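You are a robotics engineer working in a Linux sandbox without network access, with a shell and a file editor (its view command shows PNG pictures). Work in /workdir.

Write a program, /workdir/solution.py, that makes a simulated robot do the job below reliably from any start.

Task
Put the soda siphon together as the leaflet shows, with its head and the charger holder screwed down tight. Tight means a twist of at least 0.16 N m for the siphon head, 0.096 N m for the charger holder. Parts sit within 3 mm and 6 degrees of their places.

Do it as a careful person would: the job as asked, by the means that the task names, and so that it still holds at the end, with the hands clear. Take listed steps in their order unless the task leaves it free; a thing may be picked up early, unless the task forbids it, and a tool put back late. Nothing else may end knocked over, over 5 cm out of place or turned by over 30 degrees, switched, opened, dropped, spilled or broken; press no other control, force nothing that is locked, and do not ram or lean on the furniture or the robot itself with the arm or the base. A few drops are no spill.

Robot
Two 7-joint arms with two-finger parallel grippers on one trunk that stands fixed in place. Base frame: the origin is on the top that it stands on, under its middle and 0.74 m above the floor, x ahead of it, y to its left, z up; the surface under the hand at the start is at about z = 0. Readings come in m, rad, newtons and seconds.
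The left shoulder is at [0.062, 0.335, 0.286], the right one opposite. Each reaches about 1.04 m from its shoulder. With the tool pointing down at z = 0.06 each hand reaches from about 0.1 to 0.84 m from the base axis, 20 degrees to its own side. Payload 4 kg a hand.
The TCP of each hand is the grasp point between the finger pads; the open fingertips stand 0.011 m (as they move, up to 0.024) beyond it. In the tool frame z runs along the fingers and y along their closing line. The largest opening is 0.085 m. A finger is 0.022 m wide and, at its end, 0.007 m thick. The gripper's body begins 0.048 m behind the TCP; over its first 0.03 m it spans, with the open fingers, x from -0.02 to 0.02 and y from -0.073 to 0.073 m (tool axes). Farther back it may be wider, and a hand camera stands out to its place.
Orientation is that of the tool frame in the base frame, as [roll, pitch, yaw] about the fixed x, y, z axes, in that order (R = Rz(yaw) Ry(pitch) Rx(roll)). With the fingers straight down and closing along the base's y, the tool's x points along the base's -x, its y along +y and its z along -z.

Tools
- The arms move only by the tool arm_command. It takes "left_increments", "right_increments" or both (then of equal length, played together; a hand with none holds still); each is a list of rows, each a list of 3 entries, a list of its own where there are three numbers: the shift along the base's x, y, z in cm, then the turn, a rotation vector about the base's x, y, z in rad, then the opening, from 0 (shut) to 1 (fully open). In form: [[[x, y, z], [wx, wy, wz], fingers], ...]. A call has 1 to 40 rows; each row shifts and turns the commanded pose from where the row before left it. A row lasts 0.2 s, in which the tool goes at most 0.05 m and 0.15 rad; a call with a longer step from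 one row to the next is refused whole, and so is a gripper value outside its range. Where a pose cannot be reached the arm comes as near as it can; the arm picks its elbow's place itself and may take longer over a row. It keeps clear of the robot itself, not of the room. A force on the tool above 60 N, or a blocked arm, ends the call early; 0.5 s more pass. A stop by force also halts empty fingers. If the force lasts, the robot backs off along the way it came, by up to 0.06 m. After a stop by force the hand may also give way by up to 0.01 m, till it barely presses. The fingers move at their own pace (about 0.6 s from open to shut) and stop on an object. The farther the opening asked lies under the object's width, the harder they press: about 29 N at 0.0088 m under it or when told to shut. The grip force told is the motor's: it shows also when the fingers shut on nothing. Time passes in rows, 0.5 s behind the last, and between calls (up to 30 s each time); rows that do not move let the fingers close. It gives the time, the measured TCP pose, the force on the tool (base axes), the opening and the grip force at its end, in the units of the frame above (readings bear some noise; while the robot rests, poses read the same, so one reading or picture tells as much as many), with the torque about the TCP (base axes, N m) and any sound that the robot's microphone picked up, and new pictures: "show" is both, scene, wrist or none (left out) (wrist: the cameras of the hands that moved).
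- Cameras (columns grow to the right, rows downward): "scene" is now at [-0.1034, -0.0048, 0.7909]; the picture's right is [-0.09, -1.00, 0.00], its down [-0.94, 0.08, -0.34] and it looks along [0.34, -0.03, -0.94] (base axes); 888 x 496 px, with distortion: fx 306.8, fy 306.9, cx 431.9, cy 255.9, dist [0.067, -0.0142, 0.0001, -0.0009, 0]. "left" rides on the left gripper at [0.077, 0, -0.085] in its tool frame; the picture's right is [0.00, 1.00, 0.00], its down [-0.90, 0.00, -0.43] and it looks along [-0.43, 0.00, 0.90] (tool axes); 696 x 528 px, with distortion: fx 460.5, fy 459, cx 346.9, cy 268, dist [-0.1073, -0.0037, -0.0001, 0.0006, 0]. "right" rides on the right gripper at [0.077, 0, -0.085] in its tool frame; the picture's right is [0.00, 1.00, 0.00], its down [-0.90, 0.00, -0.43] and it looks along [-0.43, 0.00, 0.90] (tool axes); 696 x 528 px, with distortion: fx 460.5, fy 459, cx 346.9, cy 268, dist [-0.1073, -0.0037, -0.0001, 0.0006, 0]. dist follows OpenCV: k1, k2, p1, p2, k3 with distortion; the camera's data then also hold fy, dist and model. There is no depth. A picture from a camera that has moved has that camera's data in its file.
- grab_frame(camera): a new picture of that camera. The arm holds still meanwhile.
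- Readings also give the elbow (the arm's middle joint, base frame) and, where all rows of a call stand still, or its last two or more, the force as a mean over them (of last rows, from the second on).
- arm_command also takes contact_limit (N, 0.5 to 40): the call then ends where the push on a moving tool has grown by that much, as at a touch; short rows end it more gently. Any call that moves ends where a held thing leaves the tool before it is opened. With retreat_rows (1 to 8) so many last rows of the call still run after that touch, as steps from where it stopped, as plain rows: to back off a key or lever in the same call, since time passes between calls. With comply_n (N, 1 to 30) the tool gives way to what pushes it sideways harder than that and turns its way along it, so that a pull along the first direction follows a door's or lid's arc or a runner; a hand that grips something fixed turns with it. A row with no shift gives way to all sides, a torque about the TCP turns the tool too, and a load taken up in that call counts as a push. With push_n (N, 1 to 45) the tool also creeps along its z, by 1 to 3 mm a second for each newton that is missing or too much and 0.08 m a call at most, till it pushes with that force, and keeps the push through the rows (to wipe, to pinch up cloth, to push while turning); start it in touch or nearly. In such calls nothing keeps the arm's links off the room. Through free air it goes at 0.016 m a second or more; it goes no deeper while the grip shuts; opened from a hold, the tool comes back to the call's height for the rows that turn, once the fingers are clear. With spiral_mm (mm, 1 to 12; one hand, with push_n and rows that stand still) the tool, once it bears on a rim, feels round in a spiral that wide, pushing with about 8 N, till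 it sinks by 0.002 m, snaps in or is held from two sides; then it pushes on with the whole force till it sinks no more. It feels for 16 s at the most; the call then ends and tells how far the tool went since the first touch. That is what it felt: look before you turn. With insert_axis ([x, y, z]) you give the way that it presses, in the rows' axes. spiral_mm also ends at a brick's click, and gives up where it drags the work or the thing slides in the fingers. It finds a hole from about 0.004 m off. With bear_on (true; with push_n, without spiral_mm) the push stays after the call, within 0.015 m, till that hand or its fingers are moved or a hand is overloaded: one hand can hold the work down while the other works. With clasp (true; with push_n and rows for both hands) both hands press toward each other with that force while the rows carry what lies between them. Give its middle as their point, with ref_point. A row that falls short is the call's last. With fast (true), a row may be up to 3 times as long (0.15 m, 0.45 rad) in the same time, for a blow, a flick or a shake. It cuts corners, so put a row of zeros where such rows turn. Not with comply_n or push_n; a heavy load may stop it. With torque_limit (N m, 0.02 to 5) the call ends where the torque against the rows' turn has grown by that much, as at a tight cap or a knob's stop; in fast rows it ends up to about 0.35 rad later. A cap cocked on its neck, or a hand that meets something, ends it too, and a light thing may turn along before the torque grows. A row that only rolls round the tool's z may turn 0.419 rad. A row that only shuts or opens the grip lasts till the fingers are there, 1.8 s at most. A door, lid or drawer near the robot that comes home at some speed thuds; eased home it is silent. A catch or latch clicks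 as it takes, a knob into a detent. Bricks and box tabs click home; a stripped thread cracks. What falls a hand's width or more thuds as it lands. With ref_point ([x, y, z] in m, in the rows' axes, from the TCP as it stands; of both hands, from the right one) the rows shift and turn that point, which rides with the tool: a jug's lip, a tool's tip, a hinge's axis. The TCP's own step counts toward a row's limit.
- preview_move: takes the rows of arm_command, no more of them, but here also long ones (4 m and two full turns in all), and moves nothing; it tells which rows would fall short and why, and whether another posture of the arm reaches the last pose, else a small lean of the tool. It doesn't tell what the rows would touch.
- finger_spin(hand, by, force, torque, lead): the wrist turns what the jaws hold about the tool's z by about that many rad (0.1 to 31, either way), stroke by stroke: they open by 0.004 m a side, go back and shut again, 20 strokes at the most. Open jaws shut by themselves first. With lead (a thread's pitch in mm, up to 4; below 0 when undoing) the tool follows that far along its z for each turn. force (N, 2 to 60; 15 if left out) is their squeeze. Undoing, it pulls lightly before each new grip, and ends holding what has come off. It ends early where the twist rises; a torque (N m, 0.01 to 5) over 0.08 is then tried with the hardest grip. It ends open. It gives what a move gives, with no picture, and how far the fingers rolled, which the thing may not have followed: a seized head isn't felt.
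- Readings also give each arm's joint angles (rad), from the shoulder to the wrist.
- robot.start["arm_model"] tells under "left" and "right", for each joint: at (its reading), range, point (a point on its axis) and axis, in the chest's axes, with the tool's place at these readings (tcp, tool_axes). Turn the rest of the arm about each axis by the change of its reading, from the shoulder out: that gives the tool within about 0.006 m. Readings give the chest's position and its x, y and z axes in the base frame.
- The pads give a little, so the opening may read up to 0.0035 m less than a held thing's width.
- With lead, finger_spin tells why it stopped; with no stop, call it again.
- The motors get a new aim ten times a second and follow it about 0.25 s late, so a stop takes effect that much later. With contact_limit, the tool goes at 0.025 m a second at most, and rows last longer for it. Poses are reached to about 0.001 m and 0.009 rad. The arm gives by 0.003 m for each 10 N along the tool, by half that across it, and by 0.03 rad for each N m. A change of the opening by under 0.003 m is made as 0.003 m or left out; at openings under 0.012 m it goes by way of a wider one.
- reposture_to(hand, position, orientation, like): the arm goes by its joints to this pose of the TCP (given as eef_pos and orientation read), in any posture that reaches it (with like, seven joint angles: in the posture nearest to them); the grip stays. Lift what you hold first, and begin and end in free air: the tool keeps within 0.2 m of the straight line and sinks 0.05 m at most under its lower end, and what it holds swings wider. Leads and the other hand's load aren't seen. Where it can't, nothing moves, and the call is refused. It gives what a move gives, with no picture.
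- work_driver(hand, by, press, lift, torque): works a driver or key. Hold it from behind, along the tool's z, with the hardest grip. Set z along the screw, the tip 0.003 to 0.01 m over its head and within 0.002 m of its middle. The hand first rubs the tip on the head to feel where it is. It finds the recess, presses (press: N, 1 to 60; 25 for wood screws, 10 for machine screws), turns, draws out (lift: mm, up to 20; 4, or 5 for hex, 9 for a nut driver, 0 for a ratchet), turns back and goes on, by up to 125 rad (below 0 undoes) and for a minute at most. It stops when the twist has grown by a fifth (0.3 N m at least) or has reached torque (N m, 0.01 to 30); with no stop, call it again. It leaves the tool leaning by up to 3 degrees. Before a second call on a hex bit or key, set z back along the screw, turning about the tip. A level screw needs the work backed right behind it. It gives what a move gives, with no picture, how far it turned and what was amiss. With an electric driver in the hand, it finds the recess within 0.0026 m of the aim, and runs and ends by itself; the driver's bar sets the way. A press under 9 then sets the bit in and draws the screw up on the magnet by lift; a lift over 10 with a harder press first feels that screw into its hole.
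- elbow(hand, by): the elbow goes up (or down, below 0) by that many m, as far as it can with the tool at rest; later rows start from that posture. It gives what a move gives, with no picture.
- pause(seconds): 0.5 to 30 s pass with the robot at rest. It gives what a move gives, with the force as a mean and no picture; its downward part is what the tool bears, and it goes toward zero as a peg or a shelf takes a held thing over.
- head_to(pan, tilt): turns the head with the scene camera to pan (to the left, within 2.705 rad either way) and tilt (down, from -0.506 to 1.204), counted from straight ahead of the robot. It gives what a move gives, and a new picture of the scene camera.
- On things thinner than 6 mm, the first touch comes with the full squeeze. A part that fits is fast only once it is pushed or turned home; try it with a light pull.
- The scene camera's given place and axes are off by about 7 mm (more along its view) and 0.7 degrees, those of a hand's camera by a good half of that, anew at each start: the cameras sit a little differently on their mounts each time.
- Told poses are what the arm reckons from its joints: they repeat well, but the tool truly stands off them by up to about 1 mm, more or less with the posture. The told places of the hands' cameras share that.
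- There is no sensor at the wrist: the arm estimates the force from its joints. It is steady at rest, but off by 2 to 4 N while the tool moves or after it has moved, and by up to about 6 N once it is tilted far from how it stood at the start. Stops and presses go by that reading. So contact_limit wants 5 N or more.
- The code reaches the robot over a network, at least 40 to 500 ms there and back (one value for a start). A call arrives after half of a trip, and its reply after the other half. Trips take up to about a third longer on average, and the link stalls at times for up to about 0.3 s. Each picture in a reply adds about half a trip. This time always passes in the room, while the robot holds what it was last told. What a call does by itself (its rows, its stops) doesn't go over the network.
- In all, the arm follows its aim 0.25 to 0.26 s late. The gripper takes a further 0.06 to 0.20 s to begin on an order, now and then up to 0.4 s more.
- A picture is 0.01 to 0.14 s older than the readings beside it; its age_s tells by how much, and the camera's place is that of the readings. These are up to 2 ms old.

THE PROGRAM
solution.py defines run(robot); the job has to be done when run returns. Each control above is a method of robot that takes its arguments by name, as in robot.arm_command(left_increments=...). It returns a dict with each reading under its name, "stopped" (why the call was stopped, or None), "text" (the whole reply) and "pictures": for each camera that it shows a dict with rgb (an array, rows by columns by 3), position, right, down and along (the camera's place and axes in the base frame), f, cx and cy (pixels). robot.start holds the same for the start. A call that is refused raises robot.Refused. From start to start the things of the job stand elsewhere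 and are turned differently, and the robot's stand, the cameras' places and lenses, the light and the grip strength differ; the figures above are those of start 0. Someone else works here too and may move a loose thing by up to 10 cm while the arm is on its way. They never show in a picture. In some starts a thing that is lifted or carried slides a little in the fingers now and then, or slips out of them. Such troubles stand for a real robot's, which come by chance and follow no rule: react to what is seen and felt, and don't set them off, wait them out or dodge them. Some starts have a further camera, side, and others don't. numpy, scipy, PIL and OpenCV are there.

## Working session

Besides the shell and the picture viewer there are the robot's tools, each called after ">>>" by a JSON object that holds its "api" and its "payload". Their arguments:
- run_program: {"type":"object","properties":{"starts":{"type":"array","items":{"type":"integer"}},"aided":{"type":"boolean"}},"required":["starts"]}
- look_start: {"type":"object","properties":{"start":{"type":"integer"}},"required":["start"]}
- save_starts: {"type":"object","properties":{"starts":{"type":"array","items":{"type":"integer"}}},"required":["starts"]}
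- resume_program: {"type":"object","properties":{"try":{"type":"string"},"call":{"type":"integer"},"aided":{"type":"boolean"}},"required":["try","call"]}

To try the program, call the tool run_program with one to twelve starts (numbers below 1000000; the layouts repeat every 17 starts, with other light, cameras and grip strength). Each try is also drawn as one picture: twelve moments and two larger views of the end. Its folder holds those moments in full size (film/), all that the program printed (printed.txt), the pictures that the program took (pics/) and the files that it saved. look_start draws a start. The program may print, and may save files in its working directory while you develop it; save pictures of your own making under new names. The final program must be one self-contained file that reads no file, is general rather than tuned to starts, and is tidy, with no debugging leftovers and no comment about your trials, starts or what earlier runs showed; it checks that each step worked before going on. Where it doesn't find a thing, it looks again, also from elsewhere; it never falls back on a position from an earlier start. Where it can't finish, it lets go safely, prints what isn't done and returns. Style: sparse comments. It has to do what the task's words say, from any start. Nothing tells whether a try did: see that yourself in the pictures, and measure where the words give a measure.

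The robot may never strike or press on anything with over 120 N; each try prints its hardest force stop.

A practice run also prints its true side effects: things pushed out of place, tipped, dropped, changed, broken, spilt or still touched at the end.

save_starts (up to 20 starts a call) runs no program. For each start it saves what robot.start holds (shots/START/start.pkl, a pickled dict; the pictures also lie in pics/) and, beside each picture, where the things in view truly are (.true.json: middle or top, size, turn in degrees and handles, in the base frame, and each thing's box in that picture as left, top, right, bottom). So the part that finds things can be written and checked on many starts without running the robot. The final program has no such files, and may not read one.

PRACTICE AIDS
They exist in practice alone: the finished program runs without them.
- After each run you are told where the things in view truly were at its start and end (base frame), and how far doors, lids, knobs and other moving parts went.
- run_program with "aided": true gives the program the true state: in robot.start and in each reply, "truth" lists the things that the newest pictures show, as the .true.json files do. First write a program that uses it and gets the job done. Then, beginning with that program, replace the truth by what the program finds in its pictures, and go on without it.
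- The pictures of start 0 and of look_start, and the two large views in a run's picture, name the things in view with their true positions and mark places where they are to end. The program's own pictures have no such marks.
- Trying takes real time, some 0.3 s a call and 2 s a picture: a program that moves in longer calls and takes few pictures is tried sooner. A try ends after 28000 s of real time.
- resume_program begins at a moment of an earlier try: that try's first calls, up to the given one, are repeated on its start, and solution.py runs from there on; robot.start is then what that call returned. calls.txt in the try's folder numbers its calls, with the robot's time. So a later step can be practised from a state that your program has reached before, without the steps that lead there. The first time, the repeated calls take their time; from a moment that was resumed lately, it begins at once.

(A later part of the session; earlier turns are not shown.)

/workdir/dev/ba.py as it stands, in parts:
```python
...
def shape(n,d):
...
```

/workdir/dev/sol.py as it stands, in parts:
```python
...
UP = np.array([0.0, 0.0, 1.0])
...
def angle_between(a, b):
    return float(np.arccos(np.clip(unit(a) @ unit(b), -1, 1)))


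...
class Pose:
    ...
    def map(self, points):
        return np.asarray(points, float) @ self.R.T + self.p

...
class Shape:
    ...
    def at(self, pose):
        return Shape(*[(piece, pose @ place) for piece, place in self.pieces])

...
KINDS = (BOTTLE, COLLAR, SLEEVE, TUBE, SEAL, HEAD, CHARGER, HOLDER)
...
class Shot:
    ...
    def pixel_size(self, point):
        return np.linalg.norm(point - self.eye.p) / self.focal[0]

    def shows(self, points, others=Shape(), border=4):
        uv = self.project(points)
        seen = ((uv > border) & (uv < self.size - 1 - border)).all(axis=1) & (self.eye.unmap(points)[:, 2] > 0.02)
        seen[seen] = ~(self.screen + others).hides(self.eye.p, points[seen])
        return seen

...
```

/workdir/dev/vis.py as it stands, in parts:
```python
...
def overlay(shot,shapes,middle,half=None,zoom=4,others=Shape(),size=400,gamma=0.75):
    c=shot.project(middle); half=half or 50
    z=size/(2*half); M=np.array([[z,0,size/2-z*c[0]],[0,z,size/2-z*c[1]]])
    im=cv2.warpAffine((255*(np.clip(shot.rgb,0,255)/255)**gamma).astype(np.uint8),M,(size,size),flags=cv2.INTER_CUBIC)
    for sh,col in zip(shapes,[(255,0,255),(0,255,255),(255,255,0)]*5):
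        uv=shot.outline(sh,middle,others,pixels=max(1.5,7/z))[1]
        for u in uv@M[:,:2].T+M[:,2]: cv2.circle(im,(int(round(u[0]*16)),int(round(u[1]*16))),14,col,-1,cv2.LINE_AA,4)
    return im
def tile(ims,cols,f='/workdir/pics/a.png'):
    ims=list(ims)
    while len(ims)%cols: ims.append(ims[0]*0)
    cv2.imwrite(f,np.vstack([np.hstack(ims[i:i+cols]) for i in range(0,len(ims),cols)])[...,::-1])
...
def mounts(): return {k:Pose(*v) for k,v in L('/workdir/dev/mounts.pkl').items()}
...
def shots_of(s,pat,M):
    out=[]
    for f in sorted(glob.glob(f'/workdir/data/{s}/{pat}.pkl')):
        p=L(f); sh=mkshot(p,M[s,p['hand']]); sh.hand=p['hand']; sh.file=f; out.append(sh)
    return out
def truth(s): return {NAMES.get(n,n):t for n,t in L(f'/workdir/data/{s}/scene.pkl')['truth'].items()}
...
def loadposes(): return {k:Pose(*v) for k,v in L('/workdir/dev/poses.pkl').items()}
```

```bash
cd /workdir && cat dev/ba.py dev/dims.json dev/t_init.py dev/t_ov.py dev/e.py dev/xlib.py dev/geo.py dev/sheet.py
```

```text
from vis import *
import sol, sys, json
from scipy.spatial import cKDTree
D=dict(b_fh=4,b_fr=34,b_fz=7,b_r=30,b_z1=120,b_r2=28.5,b_z2=126,b_r3=25,b_z3=130,b_nr=19,b_nz=131.5,b_ir=15,
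 c_i=20.4,c_o=27,s_i=6,s_r0=13.3,s_z0=3,s_r=14.3,s_fz=43,s_fr=18.5,t_r0=4,t_z0=3,t_r=5,t_hz=155,t_hr=9,t_tz=163,t_tr=8,t_i=3.3,l_i=10,l_o=18,
 h_i=20,h_r=25,h_z1=45,h_r2=21,h_z2=49,h_sr=13,h_si=10,sp_r=4.8,sp_z=41,sp_x1=41,sp_x2=47,sp_z2=37,sp_x3=57,sp_z3=15,lv_r=3.5,lv_z=45,lv_x1=37,lv_x2=43,lv_z2=41,lv_x3=56,lv_z3=10,
 g_n=4.3,g_z1=10,g_z2=17,g_r=9,g_z3=56,g_r4=7.8,g_z4=60.5,g_r5=4.5,g_z5=63.8,o_i=13.7,o_r=18,o_z=56,o_r2=13,
 p0z=0,p1x=-11,p2z=-0.6,p3y=7.5,p4y=1.3,p5y=14,p6z=-37.5,tipk=0.0325,tipc=5)
if os.path.exists('dims.json'): D.update(json.load(open('dims.json')))
def shape(n,d):
    g=type('d',(),d)
    if n=='bottle': return Shape(Lathe(painted('dark',(0,0),(38,0),(38,g.b_fh),(g.b_fr,g.b_fz))+painted('red',(g.b_r,g.b_fz),(g.b_r,g.b_z1),(g.b_r2,g.b_z2),(g.b_r3,g.b_z3))+painted('steel',(g.b_nr,g.b_nz),(g.b_nr,162),(g.b_ir,162),(g.b_ir,10),(0,10))))
    if n=='collar': return Shape(Lathe(painted('brass',(g.c_i,0),(g.c_o,0),(g.c_o,11),(g.c_i,11))))
    if n=='sleeve': return Shape(Lathe(painted('white',(g.s_i,0),(g.s_r0,0),(g.s_r,g.s_z0),(g.s_r,g.s_fz),(g.s_fr,g.s_fz),(g.s_fr,50),(g.s_i,50))))
    if n=='tube': return Shape(Lathe(painted('blue',(0,0),(g.t_r0,0),(g.t_r,g.t_z0),(g.t_r,g.t_hz),(g.t_hr,g.t_hz),(g.t_hr,g.t_tz),(g.t_tr,164))+painted('dark',(g.t_i,164),(0,164))))
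    if n=='seal': return Shape(Lathe(painted('orange',(g.l_i,0),(g.l_o,0),(g.l_o,10),(g.l_i,10))))
    if n=='head': return Shape(Lathe(painted('steel',(g.h_i,0),(g.h_r,0),(g.h_r,g.h_z1),(g.h_r2,g.h_z2))+painted('brass',(g.h_sr,g.h_z2),(g.h_sr,78),(g.h_si,78),(g.h_si,52),(0,52))+painted('steel',(0,42),(g.h_i,42))),
        *bent_rod(g.sp_r,'steel',(24,g.sp_z),(g.sp_x1,g.sp_z),(g.sp_x2,g.sp_z2),(g.sp_x3,g.sp_z3)),*bent_rod(g.lv_r,'dark',(-23,g.lv_z),(-g.lv_x1,g.lv_z),(-g.lv_x2,g.lv_z2),(-g.lv_x3,g.lv_z3)))
    if n=='charger': return Shape(Lathe(painted('brass',(0,0),(g.g_n,0),(g.g_n,g.g_z1),(g.g_r,g.g_z2),(g.g_r,g.g_z3),(g.g_r4,g.g_z4),(g.g_r5,g.g_z5),(0,65))))
    if n=='holder': return Shape(Lathe(painted('dark',(g.o_i,0),(g.o_r,0),(g.o_r,g.o_z),(g.o_r2,62),(0,62),(0,58),(g.o_i,58))))
def wire(w,d):
    g=type('d',(),d)
    E=np.array([[(-6,0,0),(6,0,0)],[(g.p1x,0,-5),(g.p1x,0,-24)],[(10,1.8,g.p2z),(10,6.3,g.p2z)],[(11,g.p3y,-4),(11,g.p3y,-35)],[(11,g.p4y,-4),(11,g.p4y,-35)],[(7,g.p5y,-10),(7,g.p5y,-28)],[(11,2,g.p6z),(11,6.8,g.p6z)]])/1000
    if w<0.02: E=E[[2,3,5,6]]
    E=E+[0,w/2,np.sqrt(0.0571**2-(w/2-g.tipc/1000)**2)-g.tipk/1000]
    return Shape(Wire(np.vstack([E,E*[1,-1,1]])))
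if D['tipk']<1: D['tipk']=32.5
PRE={'bottle':('b_',),'collar':('c_',),'sleeve':('s_',),'tube':('t_',),'seal':('l_',),'head':('h_','sp_','lv_'),'charger':('g_',),'holder':('o_',),'pad':('p','tip')}
if __name__=='__main__':
  M=mounts(); P=loadposes(); keys=list(D); bad={9,13}
  starts=[s for s in range(17) if s not in bad]
  obs=[]
  for s in starts:
    for k in KINDS:
        if (s,k.name) in P:
            for f in sorted(glob.glob(f'../data/{s}/{k.name}?.pkl')): obs.append((s,k.name,f))
    for f in sorted(glob.glob(f'../data/{s}/finger*.pkl')): obs.append((s,'pad',f))
  idx={}
  def col(key,n):
    if key not in idx: idx[key]=np.arange(n)+sum(len(v) for v in idx.values())
    return idx[key]
  col('d',len(keys)); slip={}
  for s,n,f in obs:
    col(('m',s,L(f)['hand']),6)
    if n!='pad': col(('p',s,n),6); col(('s',f),3); slip[f]=np.zeros(3)
  N=sum(len(v) for v in idx.values()); TR={s:truth(s) for s in starts}
  for reach in map(float,sys.argv[1:]):
    H=np.zeros((N,N)); g=np.zeros(N); sup={}
    for s,n,f in obs:
        p=L(f); h=p['hand']; w=p['read'][h+'_opening']
        if n=='pad': sh=Shot(p,M[s,h]); tool=ORIGIN; pose=ORIGIN; mk=lambda d:wire(w,d); c=np.zeros(3)
        else:
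            sh=mkshot(p,M[s,h]); tool=sh.tool; pose=P[s,n].shifted(slip[f]); mk=lambda d:shape(n,d); c=pose.map(KIND[n].body.middle)
        oth=Shape(rod(np.r_[pose.p[:2]*1000,0],np.r_[pose.p[:2]*1000,69],11)) if n=='tube' else Shape()
        X,uv,nr,_=sh.outline(mk(D).at(pose),c,oth,pixels=3)
        if len(X)<10: continue
        off,st=sh.edges(uv,nr,reach); q=float(np.mean(st*np.exp(-0.5*off**2))); sup.setdefault(n,[]).append(q)
        if n=='holder' and q<0.2: continue
        pull=np.stack([((sh.project(X+1e-5*a)-uv)*nr).sum(1)/1e-5 for a in np.eye(3)],1)
        Xt=tool.unmap(X)-M[s,h].p; pt=pull@tool.R
        J=[-np.c_[pt,np.cross(Xt,pt)]]; C=[idx['m',s,h]]
        if n!='pad': J+=[np.c_[pull,np.cross(X-c,pull)],pull]; C+=[idx['p',s,n],idx['s',f]]
        def res(d):
            Y,T=mk(d).at(pose).outline(sh.eye.p,1.5*sh.pixel_size(c)); j=cKDTree(Y).query(X)[1]
            v=sh.project(Y[j]); t=unit(sh.project(Y[j]+1e-4*T[j])-v); dd=v-uv; dd-=t*(dd*t).sum(1)[:,None]
            return np.clip((dd*nr).sum(1),-2,2)
        r0=res(D)
        for i,kk in enumerate(keys):
            if kk.startswith(PRE[n]): J.append(((res({**D,kk:D[kk]+0.1})-r0)/0.1).clip(-6,6)[:,None]); C.append([i])
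        J=np.hstack(J); C=np.concatenate(C); W=4*st*min(1,80/len(X))/(1+(off/(0.5*reach))**2)**2
        H[np.ix_(C,C)]+=J.T@(W[:,None]*J); g[C]+=J.T@(W*off)
    def pri(C,sig,val):
        H[C,C]+=1/np.asarray(sig)**2; g[C]-=val/np.asarray(sig)**2
    pri(idx['d'],0.7,0)
    for key,C in idx.items():
        if key[0]=='m': m=M[key[1:]]; pri(C,[.004]*3+[.004]*3,np.r_[m.p-MOUNT.p,rotvec(m.R@MOUNT.R.T)])
        if key[0]=='s': pri(C,0.0006,slip[key[1]])
        if key[0]=='p':
            t=TR[key[1]][key[2]]; k=KIND[key[2]]
            pri(C[:3],0.003 if k is HEAD else 0.0004,P[key[1:]].map(k.body.middle)-t['centre']); pri(C[3:],0.3,0)
            if t['tilt']==0: pri(C[3:5],0.003,rotvec(swing(UP,P[key[1:]].axis))[:2])
    x=np.linalg.solve(H,g); cov=np.sqrt(np.diag(np.linalg.inv(H))[:len(keys)])
    for i,kk in enumerate(keys): D[kk]=round(D[kk]+x[i],3)
    for key,C in idx.items():
        if key[0]=='m': m=M[key[1:]]; M[key[1:]]=nudged(m,m.p,x[C])
        if key[0]=='s': slip[key[1]]+=x[C]
        if key[0]=='p': P[key[1:]]=nudged(P[key[1:]],P[key[1:]].map(KIND[key[2]].body.middle),x[C])
    print(reach,{k:round(np.mean(v),2) for k,v in sup.items()},'slip',np.array(list(slip.values())).std(0)*1000)
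  print(' '.join(f'{k}={D[k]:.2f}({c:.2f})' for k,c in zip(keys,cov)))
  A=np.array([np.r_[(m.p-MOUNT.p)*1000,np.degrees(rotvec(m.R@MOUNT.R.T))] for k,m in M.items() if k[0] in starts]); print(A.mean(0),A.std(0))
  json.dump(D,open('dims.json','w')); saveposes(P); pickle.dump({k:(v.p,v.R) for k,v in M.items()},open('mounts.pkl','wb'))
{"b_fh": 4.822, "b_fr": 32.027, "b_fz": 11.694, "b_r": 29.798, "b_z1": 118.946, "b_r2": 29.053, "b_z2": 125.106, "b_r3": 25.542, "b_z3": 127.962, "b_nr": 19.32, "b_nz": 130.463, "b_ir": 15.017, "c_i": 20.225, "c_o": 27.025, "s_i": 5.875, "s_r0": 12.41, "s_z0": 3.921, "s_r": 14.395, "s_fz": 42.112, "s_fr": 18.611, "t_r0": 4.0, "t_z0": 3.0, "t_r": 5.119, "t_hz": 153.942, "t_hr": 8.967, "t_tz": 161.9, "t_tr": 7.962, "t_i": 3.372, "l_i": 9.865, "l_o": 18.069, "h_i": 20.467, "h_r": 25.982, "h_z1": 45.532, "h_r2": 20.624, "h_z2": 50.519, "h_sr": 13.396, "h_si": 9.316, "sp_r": 4.48, "sp_z": 41.359, "sp_x1": 42.033, "sp_x2": 49.094, "sp_z2": 37.502, "sp_x3": 58.826, "sp_z3": 15.823, "lv_r": 3.869, "lv_z": 43.515, "lv_x1": 36.882, "lv_x2": 42.347, "lv_z2": 39.588, "lv_x3": 54.614, "lv_z3": 8.766, "g_n": 4.395, "g_z1": 8.57, "g_z2": 19.531, "g_r": 8.831, "g_z3": 56.434, "g_r4": 8.018, "g_z4": 60.077, "g_r5": 4.625, "g_z5": 63.972, "o_i": 14.322, "o_r": 17.613, "o_z": 57.076, "o_r2": 12.828, "p0z": 0.0, "p1x": -10.961, "p2z": -1.964, "p3y": 6.579, "p4y": 1.521, "p5y": 13.463, "p6z": -37.55, "tipk": 32.952, "tipc": 5.889}from vis import *
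import ba
for k in KINDS: k.shape=ba.shape(k.name,ba.D)
M=mounts(); P={}
for s in range(17):
    T=truth(s); row=[]
    for k in KINDS:
        S=shots_of(s,k.name+'?',M)
        if not S: continue
        t=T[k.name]; c=np.array(t['centre']); ti=np.radians(t['tilt']); ya=np.radians(t['yaw'])
        if t['tilt']==0: Rs=[np.eye(3)]
        elif t['tilt']<40: Rs=[turn(ti*heading(a)) for a in np.arange(4)*np.pi/2]
        else: Rs=[frame_about(np.sin(ti)*heading(ya+d)+np.cos(ti)*UP,heading(ya))@turn(r*UP) for d in ((-np.pi/2,np.pi/2) if k is not HOLDER else np.arange(24)*np.pi/12) for r in ((-.45,-.2,0,.2,.45) if k is HEAD else (0,))]
        F=[fit(k.shape,Pose(c-R@k.body.middle,R),k.body.middle,S,reaches=(8,5,3,2,1.2,1.2),play=0.001) for R in Rs]
        f=max(F,key=lambda f:f.support); P[s,k.name]=f.pose
        row.append(f'{k.name[:4]} {f.support:.2f} {np.linalg.norm(f.pose.map(k.body.middle)-c)*1000:.1f}')
    print(s,' | '.join(row))
saveposes(P)
from vis import *
import ba
for k in KINDS: k.shape=ba.shape(k.name,ba.D)
import sys
M=mounts(); P=loadposes(); ims=[]
for a in sys.argv[2:]:
    s,n,i=a.split(','); s=int(s); k=KIND[n]; sh=shots_of(s,n+i,M)[0]; c=P[s,n].map(k.body.middle)
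    f=fit(k.shape,P[s,n],k.body.middle,[sh],reaches=(3,2,1.2))
    half=max(0.022,(0.062 if k is HEAD else k.body.bound)*(0.8 if k in (BOTTLE,TUBE) else 1.1))/sh.pixel_size(c)
    ims.append(label(overlay(sh,[k.shape.at(f.pose)],c,half,size=480),a+' %.2f'%f.support))
tile(ims,int(sys.argv[1]))

import pickle,time
np.set_printoptions(precision=3,suppress=True,linewidth=170)
NAMES={'siphon bottle':BOTTLE,'neck collar':COLLAR,'level sleeve':SLEEVE,'riser tube':TUBE,'rubber seal':SEAL,'siphon head':HEAD,'soda charger':CHARGER,'charger holder':HOLDER}
def run(robot):
    b=Body(robot); T={t['name']:t for t in robot.start['truth']}
    board=Pose(np.r_[T['green work board']['centre'][:2],0],np.eye(3))
    room=b.frame+Shape(TABLE)+(SURROUNDS+Shape(BOARD)).at(board)
    for n,k in NAMES.items():
        c=np.array(T[n]['centre'])*1000; r=T[n]['size'][0]*500 if T[n]['tilt']<30 else max(T[n]['size'])*500
        room=room+Shape(rod((c[0],c[1],0),(c[0],c[1],T[n]['foot_top_z'][1]*1000),r))
    def snap(h,tag):
        o=robot.grab_frame(camera=h); p=dict(o['pictures'][h]); p['truth']=T; p['hand']=h
        p['read']={k:v for k,v in b.reading.items() if k not in('pictures','truth','text')}
        pickle.dump(p,open(f'{tag}.pkl','wb'))
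    def view(t,d,hands,leans=(0,0.25,0.5),avoid=None):
        best=(np.inf,)
        for h in hands:
            for lean in leans:
                for az in (np.arange(8)*np.pi/4 if lean else [0]):
                    for yaw in np.arange(8)*np.pi/4:
                        R=turn(lean*heading(az))@frame_about(-UP,heading(yaw))
                        if avoid is not None and R[:,0]@avoid>0.1: continue
                        G=Pose(t-d*R[:,2],R); hb=b.balls(h)
                        if (room.distance(G.map(hb[:,:3]))-hb[:,3]).min()<0.025: continue
                        eye=(G@MOUNT).p
                        if room.hides(eye,(t+0.06*unit(eye-t))[None])[0]: continue
                        q,c=b.follow(h,[G],room,alone=True)
                        c+=2*lean
                        if c<best[0]: best=(c,h,q,G)
            if best[0]<1.2: break
        return best
    t0=time.time()
    for h in HANDS: b.park(h,room)
    snap('scene','scene')
    for h,s in (('left',1),('right',-1)):
        for i,y in enumerate((0.1,0.32)):
            c,_,q,G=view(np.array([0.24,board.p[1]+s*y,0]),0.3,[h]); b.travel(h,q,room); snap(h,f'survey_{h}{i}')
            if i==0:
                for w in (0.0,0.04,0.085): b.grip(h,w); snap(h,f'finger_{h}{int(w*1000)}')
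        b.park(h,room)
    last=None
    for n,k in NAMES.items():
        t=np.array(T[n]['centre']); t[2]=max(t[2],T[n]['foot_top_z'][1]-0.04); av=None
        for i in range(2):
            r=view(t,0.11,sorted(HANDS,key=lambda h:h!=last),avoid=av)
            if len(r)==1: print('no view',n); continue
            c,h,q,G=r; av=G.R[:,0]
            if last and h!=last: b.park(last,room)
            last=h
            try: b.travel(h,q,room)
            except Setback as e: print(n,e); continue
            snap(h,f'{k.name}{i}')

import pickle
np.set_printoptions(precision=3,suppress=True,linewidth=170)
XCAM=Pose([0.077,0,-0.085],np.array([[0,1,0],[-0.9025,0,-0.4307],[-0.4307,0,0.9025]]).T)
class X:
    def __init__(s,r):
        s.r=r; s.o=r.start
        st=r.start
        if 'arm_model' not in st: st=pickle.load(open('/workdir/shots/4/start.pkl','rb'))
        s.arm={h:Arm(st,h) for h in HANDS}
    def pose(s,h): return Pose(s.o[h+'_eef_pos'],Rotation.from_euler('xyz',s.o[h+'_orientation']).as_matrix())
    def q(s,h): return np.array(s.o[h+'_joint angles'])
    def move(s,h,G,g=1,step=0.04,**k):
        P=s.pose(h); d=G.p-P.p; w=rotvec(G.R@P.R.T)
        n=int(max(1,np.ceil(np.linalg.norm(d)/step),np.ceil(np.linalg.norm(w)/0.13)))
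        q=s.q(h)[None]
        for i in range(1,n+1): q,_=s.arm[h].settle(q,P.toward(G,i/n))
        s.o=s.r.arm_command(**{h+'_increments':[[list(d/n*100),list(w/n),g]]*n},**k)
        P=s.pose(h)
        print('move',h,G.p,'err',np.round((P.p-G.p)*1000,1),rotvec(P.R@G.R.T),s.o['stopped'],'dq',np.round(s.q(h)-q[0],2),'F',s.o[h+'_contact_force'],s.o[h+'_opening'],s.o[h+'_finger_force'],s.o['clock'])
        return s.o
    def grip(s,h,g): return s.move(h,s.pose(h),g)
    def rep(s,h,Gs):
        best=None
        for G in Gs:
            Q=s.arm[h].postures(G,0.15)
            if not len(Q): continue
            pts=s.arm[h].forward(Q)[0]
            c=np.abs(Q-s.q(h)).sum(1)-10*pts[:,3,2]+3*(Q[:,5]<0)
            if best is None or c.min()<best[0]: best=(c.min(),G,Q[c.argmin()])
        if best is None: print('no posture'); return None
        _,G,q=best
        try: s.o=s.r.reposture_to(hand=h,position=list(G.p),orientation=list(Rotation.from_matrix(G.R).as_euler('xyz')),like=list(q))
        except s.r.Refused as e: print('refused',e); return None
        P=s.pose(h)
        print('rep',h,G.p,'err',np.round((P.p-G.p)*1000,1),rotvec(P.R@G.R.T),s.o['stopped'],'dq',np.round(s.q(h)-q,2),s.o['clock'])
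        return G
    def snap(s,h,tag):
        o=s.r.grab_frame(camera=h)
        p=dict(o['pictures'][h]); p['truth']=o.get('truth'); p['read']={k:v for k,v in s.o.items() if k not in('pictures','truth','text')}
        pickle.dump(p,open(f'{tag}.pkl','wb')); return p
def xlook(t,d,az,el,flip=1):
    a=-(np.cos(el)*heading(az)+np.sin(el)*UP)
    r=flip*heading(az+np.pi/2)
    return Pose(np.array(t)-d*a,np.c_[r,np.cross(a,r),a])@XCAM.inv()
def xdown(p,yaw): return Pose(p,frame_about(-UP,heading(yaw)))
import numpy as np, cv2, pickle
from scipy.spatial.transform import Rotation as Rot
def L(f): return pickle.load(open(f,'rb'))
def K(p): return np.array([[p['f'],0,p['cx']],[0,p['fy'],p['cy']],[0,0,1]])
def RC(p): return np.c_[p['right'],p['down'],p['along']]
def ray(p,uv):
    x=cv2.undistortPoints(np.array([[uv]],float),K(p),np.array(p['dist'],float))[0,0]
    d=RC(p)@np.r_[x,1]; return np.array(p['position']),d/np.linalg.norm(d)
def tri(*a):
    A=np.zeros((3,3));b=np.zeros(3)
    for p,uv in a:
        o,d=ray(p,uv); M=np.eye(3)-np.outer(d,d); A+=M;b+=M@o
    return np.linalg.solve(A,b)
def onplane(p,uv,n,c):
    o,d=ray(p,uv); n=np.array(n,float); return o+d*(c-n@o)/(n@d)
def proj(p,X):
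    X=(np.atleast_2d(X)-p['position'])@RC(p)
    return cv2.projectPoints(X.astype(float),np.zeros(3),np.zeros(3),K(p),np.array(p['dist'],float))[0][:,0]
import sys,pickle,numpy as np
from PIL import Image, ImageDraw
def load(f):
    if f.endswith('.pkl'): return Image.fromarray(pickle.load(open(f,'rb'))['rgb'])
    return Image.open(f).convert('RGB')
out,cols,scale=sys.argv[1],int(sys.argv[2]),float(sys.argv[3]); fs=sys.argv[4:]
im=[load(f) for f in fs]; im=[i.resize((int(i.width*scale),int(i.height*scale)),Image.LANCZOS) for i in im]
w=max(i.width for i in im); h=max(i.height for i in im)
W=Image.new('RGB',(w*cols,h*((len(im)+cols-1)//cols)))
for k,i in enumerate(im):
    ImageDraw.Draw(i).text((3,3),fs[k].split('/')[-1],fill=(255,255,0)); W.paste(i,((k%cols)*w,(k//cols)*h))
W.save(out)
```

View /workdir/start0/pics/000_scene.png

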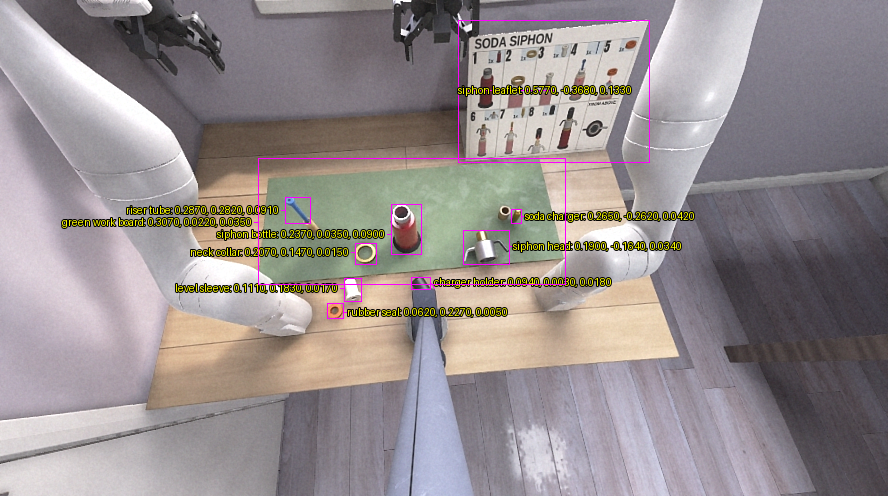

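```bash
cd /workdir/dev && cp dims.json dims_a.json && cp mounts.pkl mounts_a.pkl && cp poses.pkl poses_a.pkl && time python3 ba.py 2 1.5 1.5 && python3 t_ov.py 3 3,head,0 4,head,1 6,holder,0 0,sleeve,0 3,charger,0 4,bottle,0
```

```text
2.0 {'bottle': np.float64(0.53), 'collar': np.float64(0.63), 'sleeve': np.float64(0.6), 'tube': np.float64(0.65), 'seal': np.float64(0.7), 'head': np.float64(0.5), 'charger': np.float64(0.61), 'holder': np.float64(0.5), 'pad': np.float64(0.58)} slip [0.22 0.24 0.27]
1.5 {'bottle': np.float64(0.63), 'collar': np.float64(0.73), 'sleeve': np.float64(0.69), 'tube': np.float64(0.77), 'seal': np.float64(0.77), 'head': np.float64(0.57), 'charger': np.float64(0.7), 'holder': np.float64(0.59), 'pad': np.float64(0.58)} slip [0.25 0.28 0.29]
1.5 {'bottle': np.float64(0.7), 'collar': np.float64(0.75), 'sleeve': np.float64(0.7), 'tube': np.float64(0.79), 'seal': np.float64(0.78), 'head': np.float64(0.6), 'charger': np.float64(0.7), 'holder': np.float64(0.6), 'pad': np.float64(0.58)} slip [0.26 0.29 0.32]
b_fh=4.65(0.27) b_fr=30.74(0.07) b_fz=12.24(0.26) b_r=29.84(0.03) b_z1=117.60(0.49) b_r2=29.16(0.06) b_z2=124.66(0.25) b_r3=25.57(0.70) b_z3=127.98(0.70) b_nr=19.38(0.02) b_nz=130.65(0.12) b_ir=14.99(0.02) c_i=20.21(0.02) c_o=27.01(0.02) s_i=5.85(0.02) s_r0=12.30(0.10) s_z0=3.87(0.11) s_r=14.38(0.02) s_fz=41.99(0.06) s_fr=18.60(0.02) t_r0=4.00(0.70) t_z0=3.00(0.70) t_r=5.12(0.01) t_hz=154.02(0.09) t_hr=8.97(0.02) t_tz=161.91(0.07) t_tr=7.93(0.01) t_i=3.37(0.01) l_i=9.85(0.02) l_o=18.08(0.02) h_i=20.89(0.13) h_r=26.16(0.03) h_z1=45.46(0.03) h_r2=20.91(0.06) h_z2=50.43(0.03) h_sr=13.41(0.02) h_si=9.30(0.17) sp_r=4.58(0.03) sp_z=41.33(0.07) sp_x1=42.46(0.25) sp_x2=49.53(0.16) sp_z2=37.58(0.23) sp_x3=59.26(0.30) sp_z3=16.02(0.64) lv_r=3.87(0.02) lv_z=43.25(0.05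) lv_x1=36.98(0.19) lv_x2=42.16(0.09) lv_z2=39.42(0.17) lv_x3=54.23(0.26) lv_z3=8.62(0.65) g_n=4.34(0.06) g_z1=8.39(0.29) g_z2=19.71(0.20) g_r=8.83(0.01) g_z3=56.49(0.18) g_r4=8.00(0.04) g_z4=60.14(0.19) g_r5=4.62(0.47) g_z5=64.02(0.55) o_i=14.67(0.11) o_r=17.58(0.01) o_z=57.09(0.03) o_r2=12.84(0.05) p0z=0.00(0.70) p1x=-10.94(0.02) p2z=-1.93(0.04) p3y=6.60(0.01) p4y=1.53(0.01) p5y=13.49(0.01) p6z=-37.51(0.03) tipk=32.86(0.10) tipc=5.89(0.02)
[-0.64 -0.22 -0.27 -0.1   0.09  0.05] [2.63 2.24 4.55 0.25 0.2  0.36]
real	0m22.588s
user	0m22.699s
sys	0m0.466s
```

View /workdir/pics/a.png

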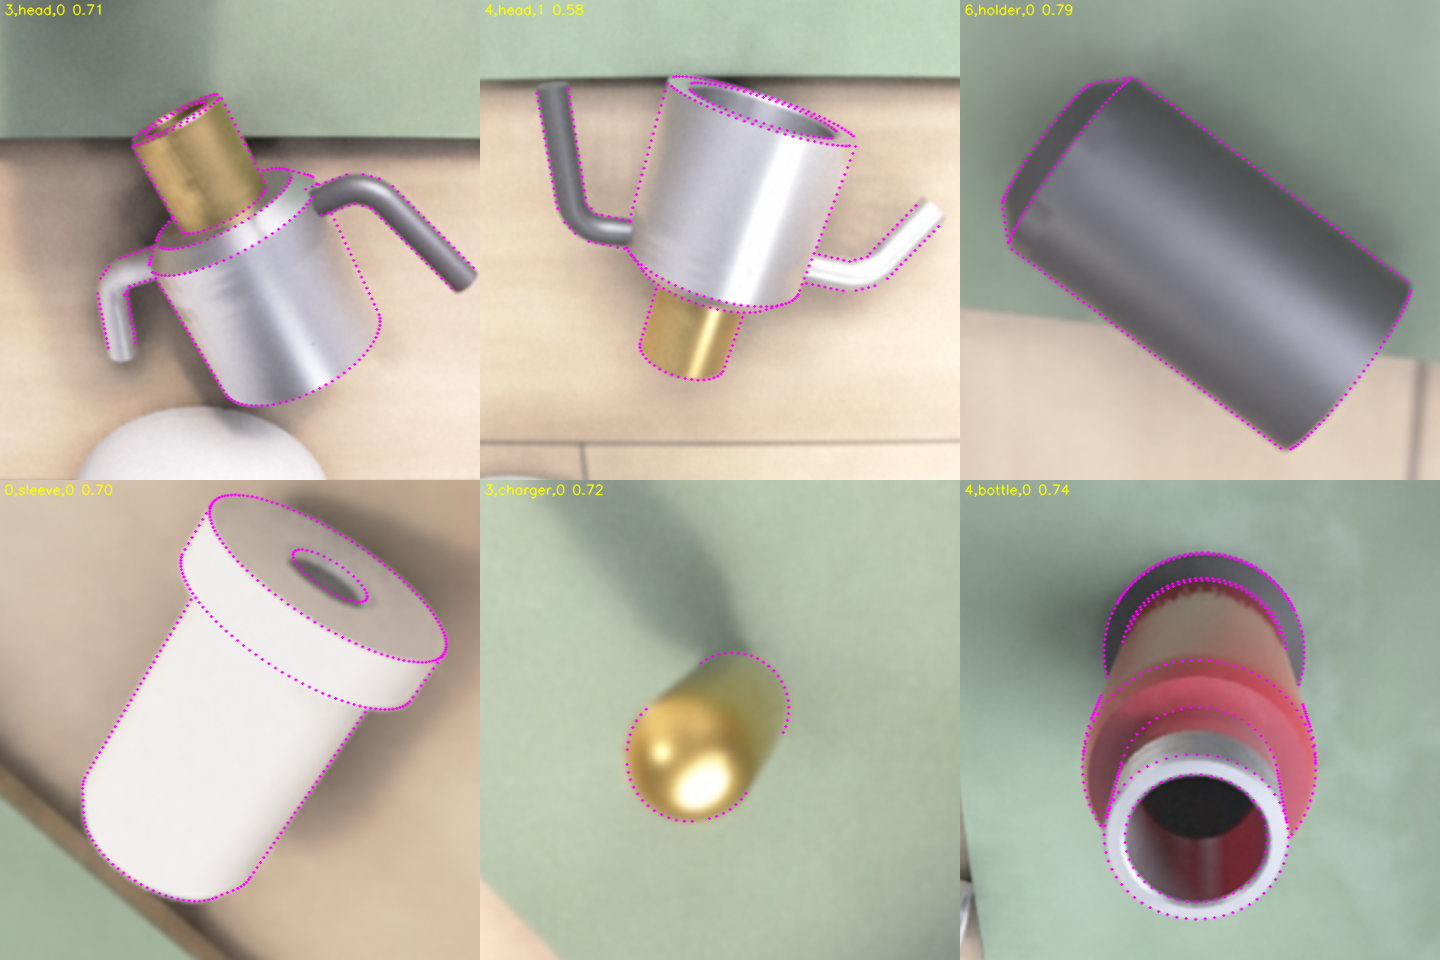

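```bash
cd /workdir/dev && cat > t_b.py <<'EOF'
from vis import *
import ba
M=mounts(); P=loadposes(); ims=[]; c=[]
for s in range(17):
    if s in (9,13) or (s,'bottle') not in P: continue
    B=P[s,'bottle']
    for sh in shots_of(s,'*',M) if 0 else shots_of(s,'survey*',M)+shots_of(s,'[chst][oelu]*[01]',M):
        m=B.map([0,0,0.12])
        if sh.shows(np.array([m,B.map([0,0,.16]),B.map([0,0,.05])]),border=30).all():
            c.append((angle_between(sh.eye.p-m,UP),np.linalg.norm(sh.eye.p-m),s,sh))
c.sort(key=lambda x:-x[0])
for a,d,s,sh in c[:6]:
    print(s,np.degrees(a),d,sh.file); B=P[s,'bottle']; m=B.map([0,0,0.12])
    ims.append(overlay(sh,[ba.shape('bottle',ba.D).at(B)],m,0.06/sh.pixel_size(m),size=480))
tile(ims,3)
EOF
python3 t_b.py
```

```text
7 59.09502073639611 0.3660563787686595 /workdir/data/7/survey_right0.pkl
7 59.09502073639611 0.3660563787686595 /workdir/data/7/survey_right0.pkl
1 52.622548955250615 0.30104387500270313 /workdir/data/1/survey_left0.pkl
1 52.622548955250615 0.30104387500270313 /workdir/data/1/survey_left0.pkl
10 49.772420793665475 0.40081964228665673 /workdir/data/10/survey_left1.pkl
10 49.772420793665475 0.40081964228665673 /workdir/data/10/survey_left1.pkl
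```

View /workdir/pics/a.png

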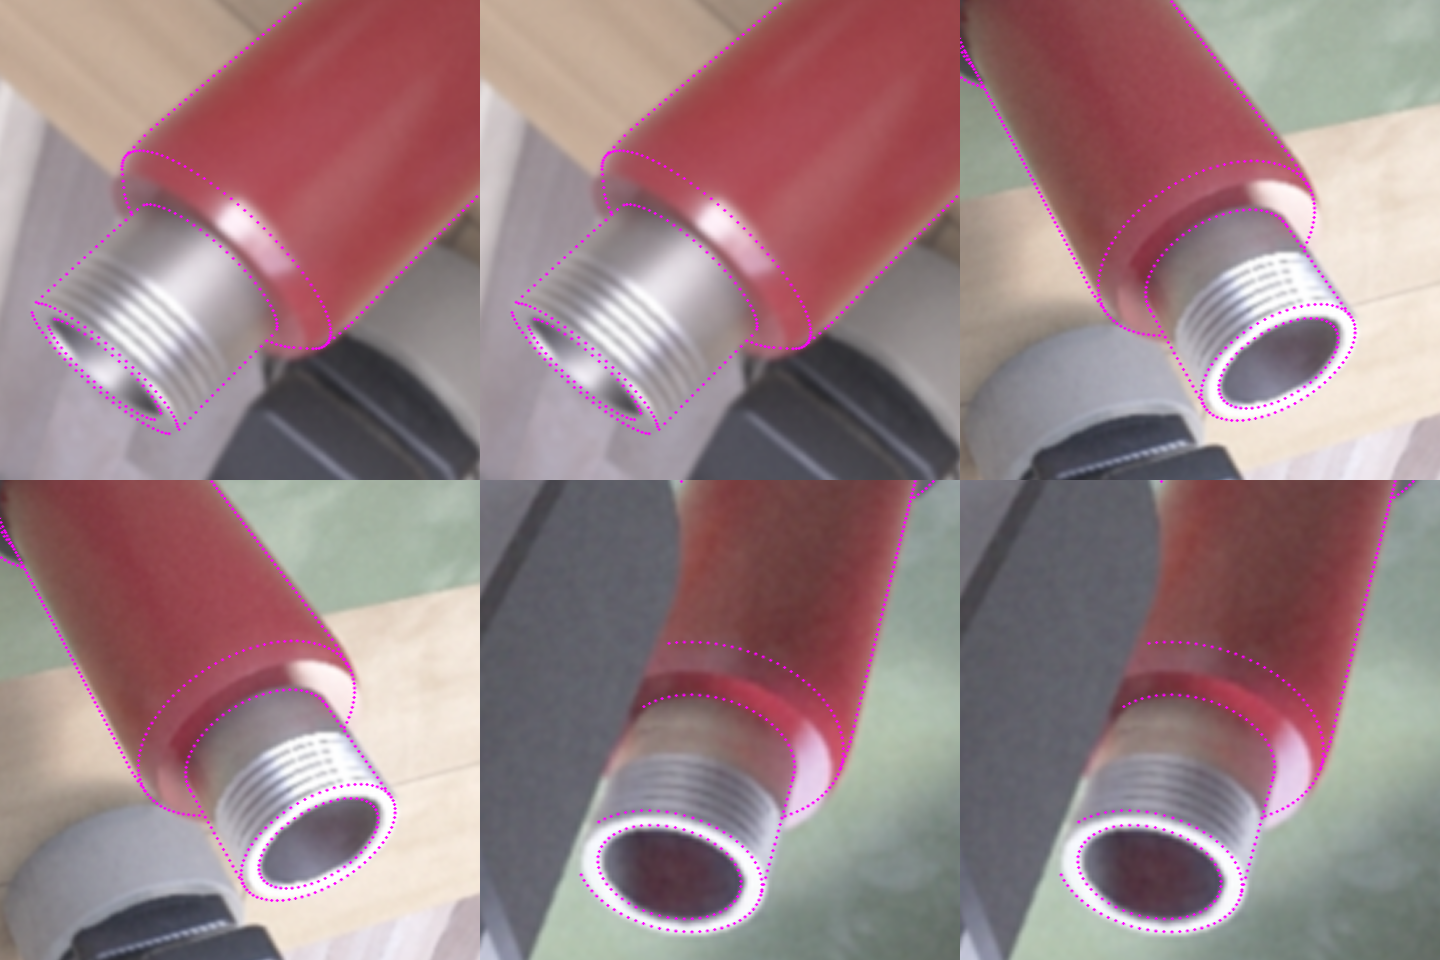

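```bash
cd /workdir && python3 dev/sheet.py pics/a.png 5 0.5 data/{0,1,2,3,4}/survey_left0.pkl data/{5,6,7,8,9}/survey_right0.pkl data/{10,11,12,13,14}/survey_left1.pkl data/{15,16,2,12,0}/survey_right1.pkl; python3 - <<'EOF'
import sys; sys.path.insert(0,'/workdir/dev')
from vis import *
for s in range(17):
    T=truth(s); print(s, 'board',T['green work board']['centre'][:2], ' '.join(f"{k.name[:4]}({T[k.name]['centre'][0]:.2f},{T[k.name]['centre'][1]:.2f})" for k in KINDS))
EOF
```

```text
0 board [0.307, 0.022] bott(0.24,0.04) coll(0.21,0.15) slee(0.11,0.18) tube(0.29,0.28) seal(0.06,0.23) head(0.19,-0.16) char(0.27,-0.26) hold(0.09,0.00)
1 board [0.307, -0.078] bott(0.23,0.03) coll(0.13,0.18) slee(0.25,0.24) tube(0.29,0.18) seal(0.14,0.00) head(0.18,-0.21) char(0.29,-0.43) hold(0.24,-0.43)
2 board [0.357, -0.078] bott(0.13,-0.19) coll(0.29,0.07) slee(0.30,0.28) tube(0.34,0.18) seal(0.19,0.14) head(0.29,-0.30) char(0.31,-0.39) hold(0.17,-0.09)
3 board [0.307, 0.022] bott(0.25,0.02) coll(0.09,0.14) slee(0.16,0.24) tube(0.29,0.28) seal(0.21,0.16) head(0.12,-0.01) char(0.27,-0.32) hold(0.22,-0.14)
4 board [0.357, -0.028] bott(0.30,0.03) coll(0.29,0.15) slee(0.07,0.17) tube(0.34,0.23) seal(0.15,0.10) head(0.15,-0.08) char(0.32,-0.15) hold(0.28,-0.29)
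5 board [0.357, -0.128] bott(0.21,-0.36) coll(0.23,-0.03) slee(0.16,-0.20) tube(0.34,0.13) seal(0.24,0.15) head(0.31,-0.27) char(0.43,-0.39) hold(0.27,-0.48)
6 board [0.307, -0.078] bott(0.24,0.04) coll(0.11,-0.16) slee(0.21,-0.11) tube(0.29,0.18) seal(0.10,0.03) head(0.22,-0.23) char(0.37,-0.37) hold(0.25,-0.45)
7 board [0.357, 0.022] bott(0.17,0.04) coll(0.26,0.38) slee(0.30,0.21) tube(0.34,0.28) seal(0.22,0.30) head(0.22,-0.10) char(0.40,-0.31) hold(0.22,-0.36)
8 board [0.307, -0.028] bott(0.20,0.22) coll(0.11,0.01) slee(0.18,0.11) tube(0.29,0.23) seal(0.17,0.30) head(0.10,-0.22) char(0.37,-0.28) hold(0.22,-0.16)
9 board [0.307, 0.122] bott(0.25,0.04) coll(0.22,0.21) slee(0.12,0.16) tube(0.29,0.38) seal(0.24,0.46) head(0.13,-0.04) char(0.29,-0.25) hold(0.16,0.09)
10 board [0.357, -0.028] bott(0.30,0.07) coll(0.22,0.25) slee(0.30,0.34) tube(0.34,0.23) seal(0.17,0.08) head(0.16,-0.17) char(0.32,-0.36) hold(0.16,-0.08)
11 board [0.357, 0.072] bott(0.11,-0.06) coll(0.17,0.27) slee(0.29,0.42) tube(0.34,0.33) seal(0.23,0.05) head(0.25,-0.33) char(0.32,0.02) hold(0.14,-0.14)
12 board [0.307, 0.022] bott(0.07,-0.20) coll(0.10,0.20) slee(0.23,0.26) tube(0.29,0.28) seal(0.22,0.38) head(0.17,0.05) char(0.35,-0.29) hold(0.26,-0.34)
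13 board [0.301, -0.057] bott(0.10,-0.23) coll(0.20,0.23) slee(0.19,0.31) tube(0.28,0.20) seal(0.25,-0.00) head(0.11,-0.00) char(0.29,-0.35) hold(0.22,-0.43)
14 board [0.357, -0.128] bott(0.16,-0.05) coll(0.26,-0.11) slee(0.16,-0.13) tube(0.34,0.13) seal(0.22,0.27) head(0.17,-0.28) char(0.33,-0.27) hold(0.31,-0.32)
15 board [0.307, -0.078] bott(0.25,-0.11) coll(0.23,0.03) slee(0.19,0.12) tube(0.29,0.18) seal(0.20,0.27) head(0.10,-0.10) char(0.34,-0.35) hold(0.21,-0.22)
16 board [0.307, 0.022] bott(0.22,0.18) coll(0.23,0.39) slee(0.10,0.09) tube(0.29,0.28) seal(0.22,0.30) head(0.18,-0.18) char(0.30,-0.28) hold(0.14,-0.05)
```

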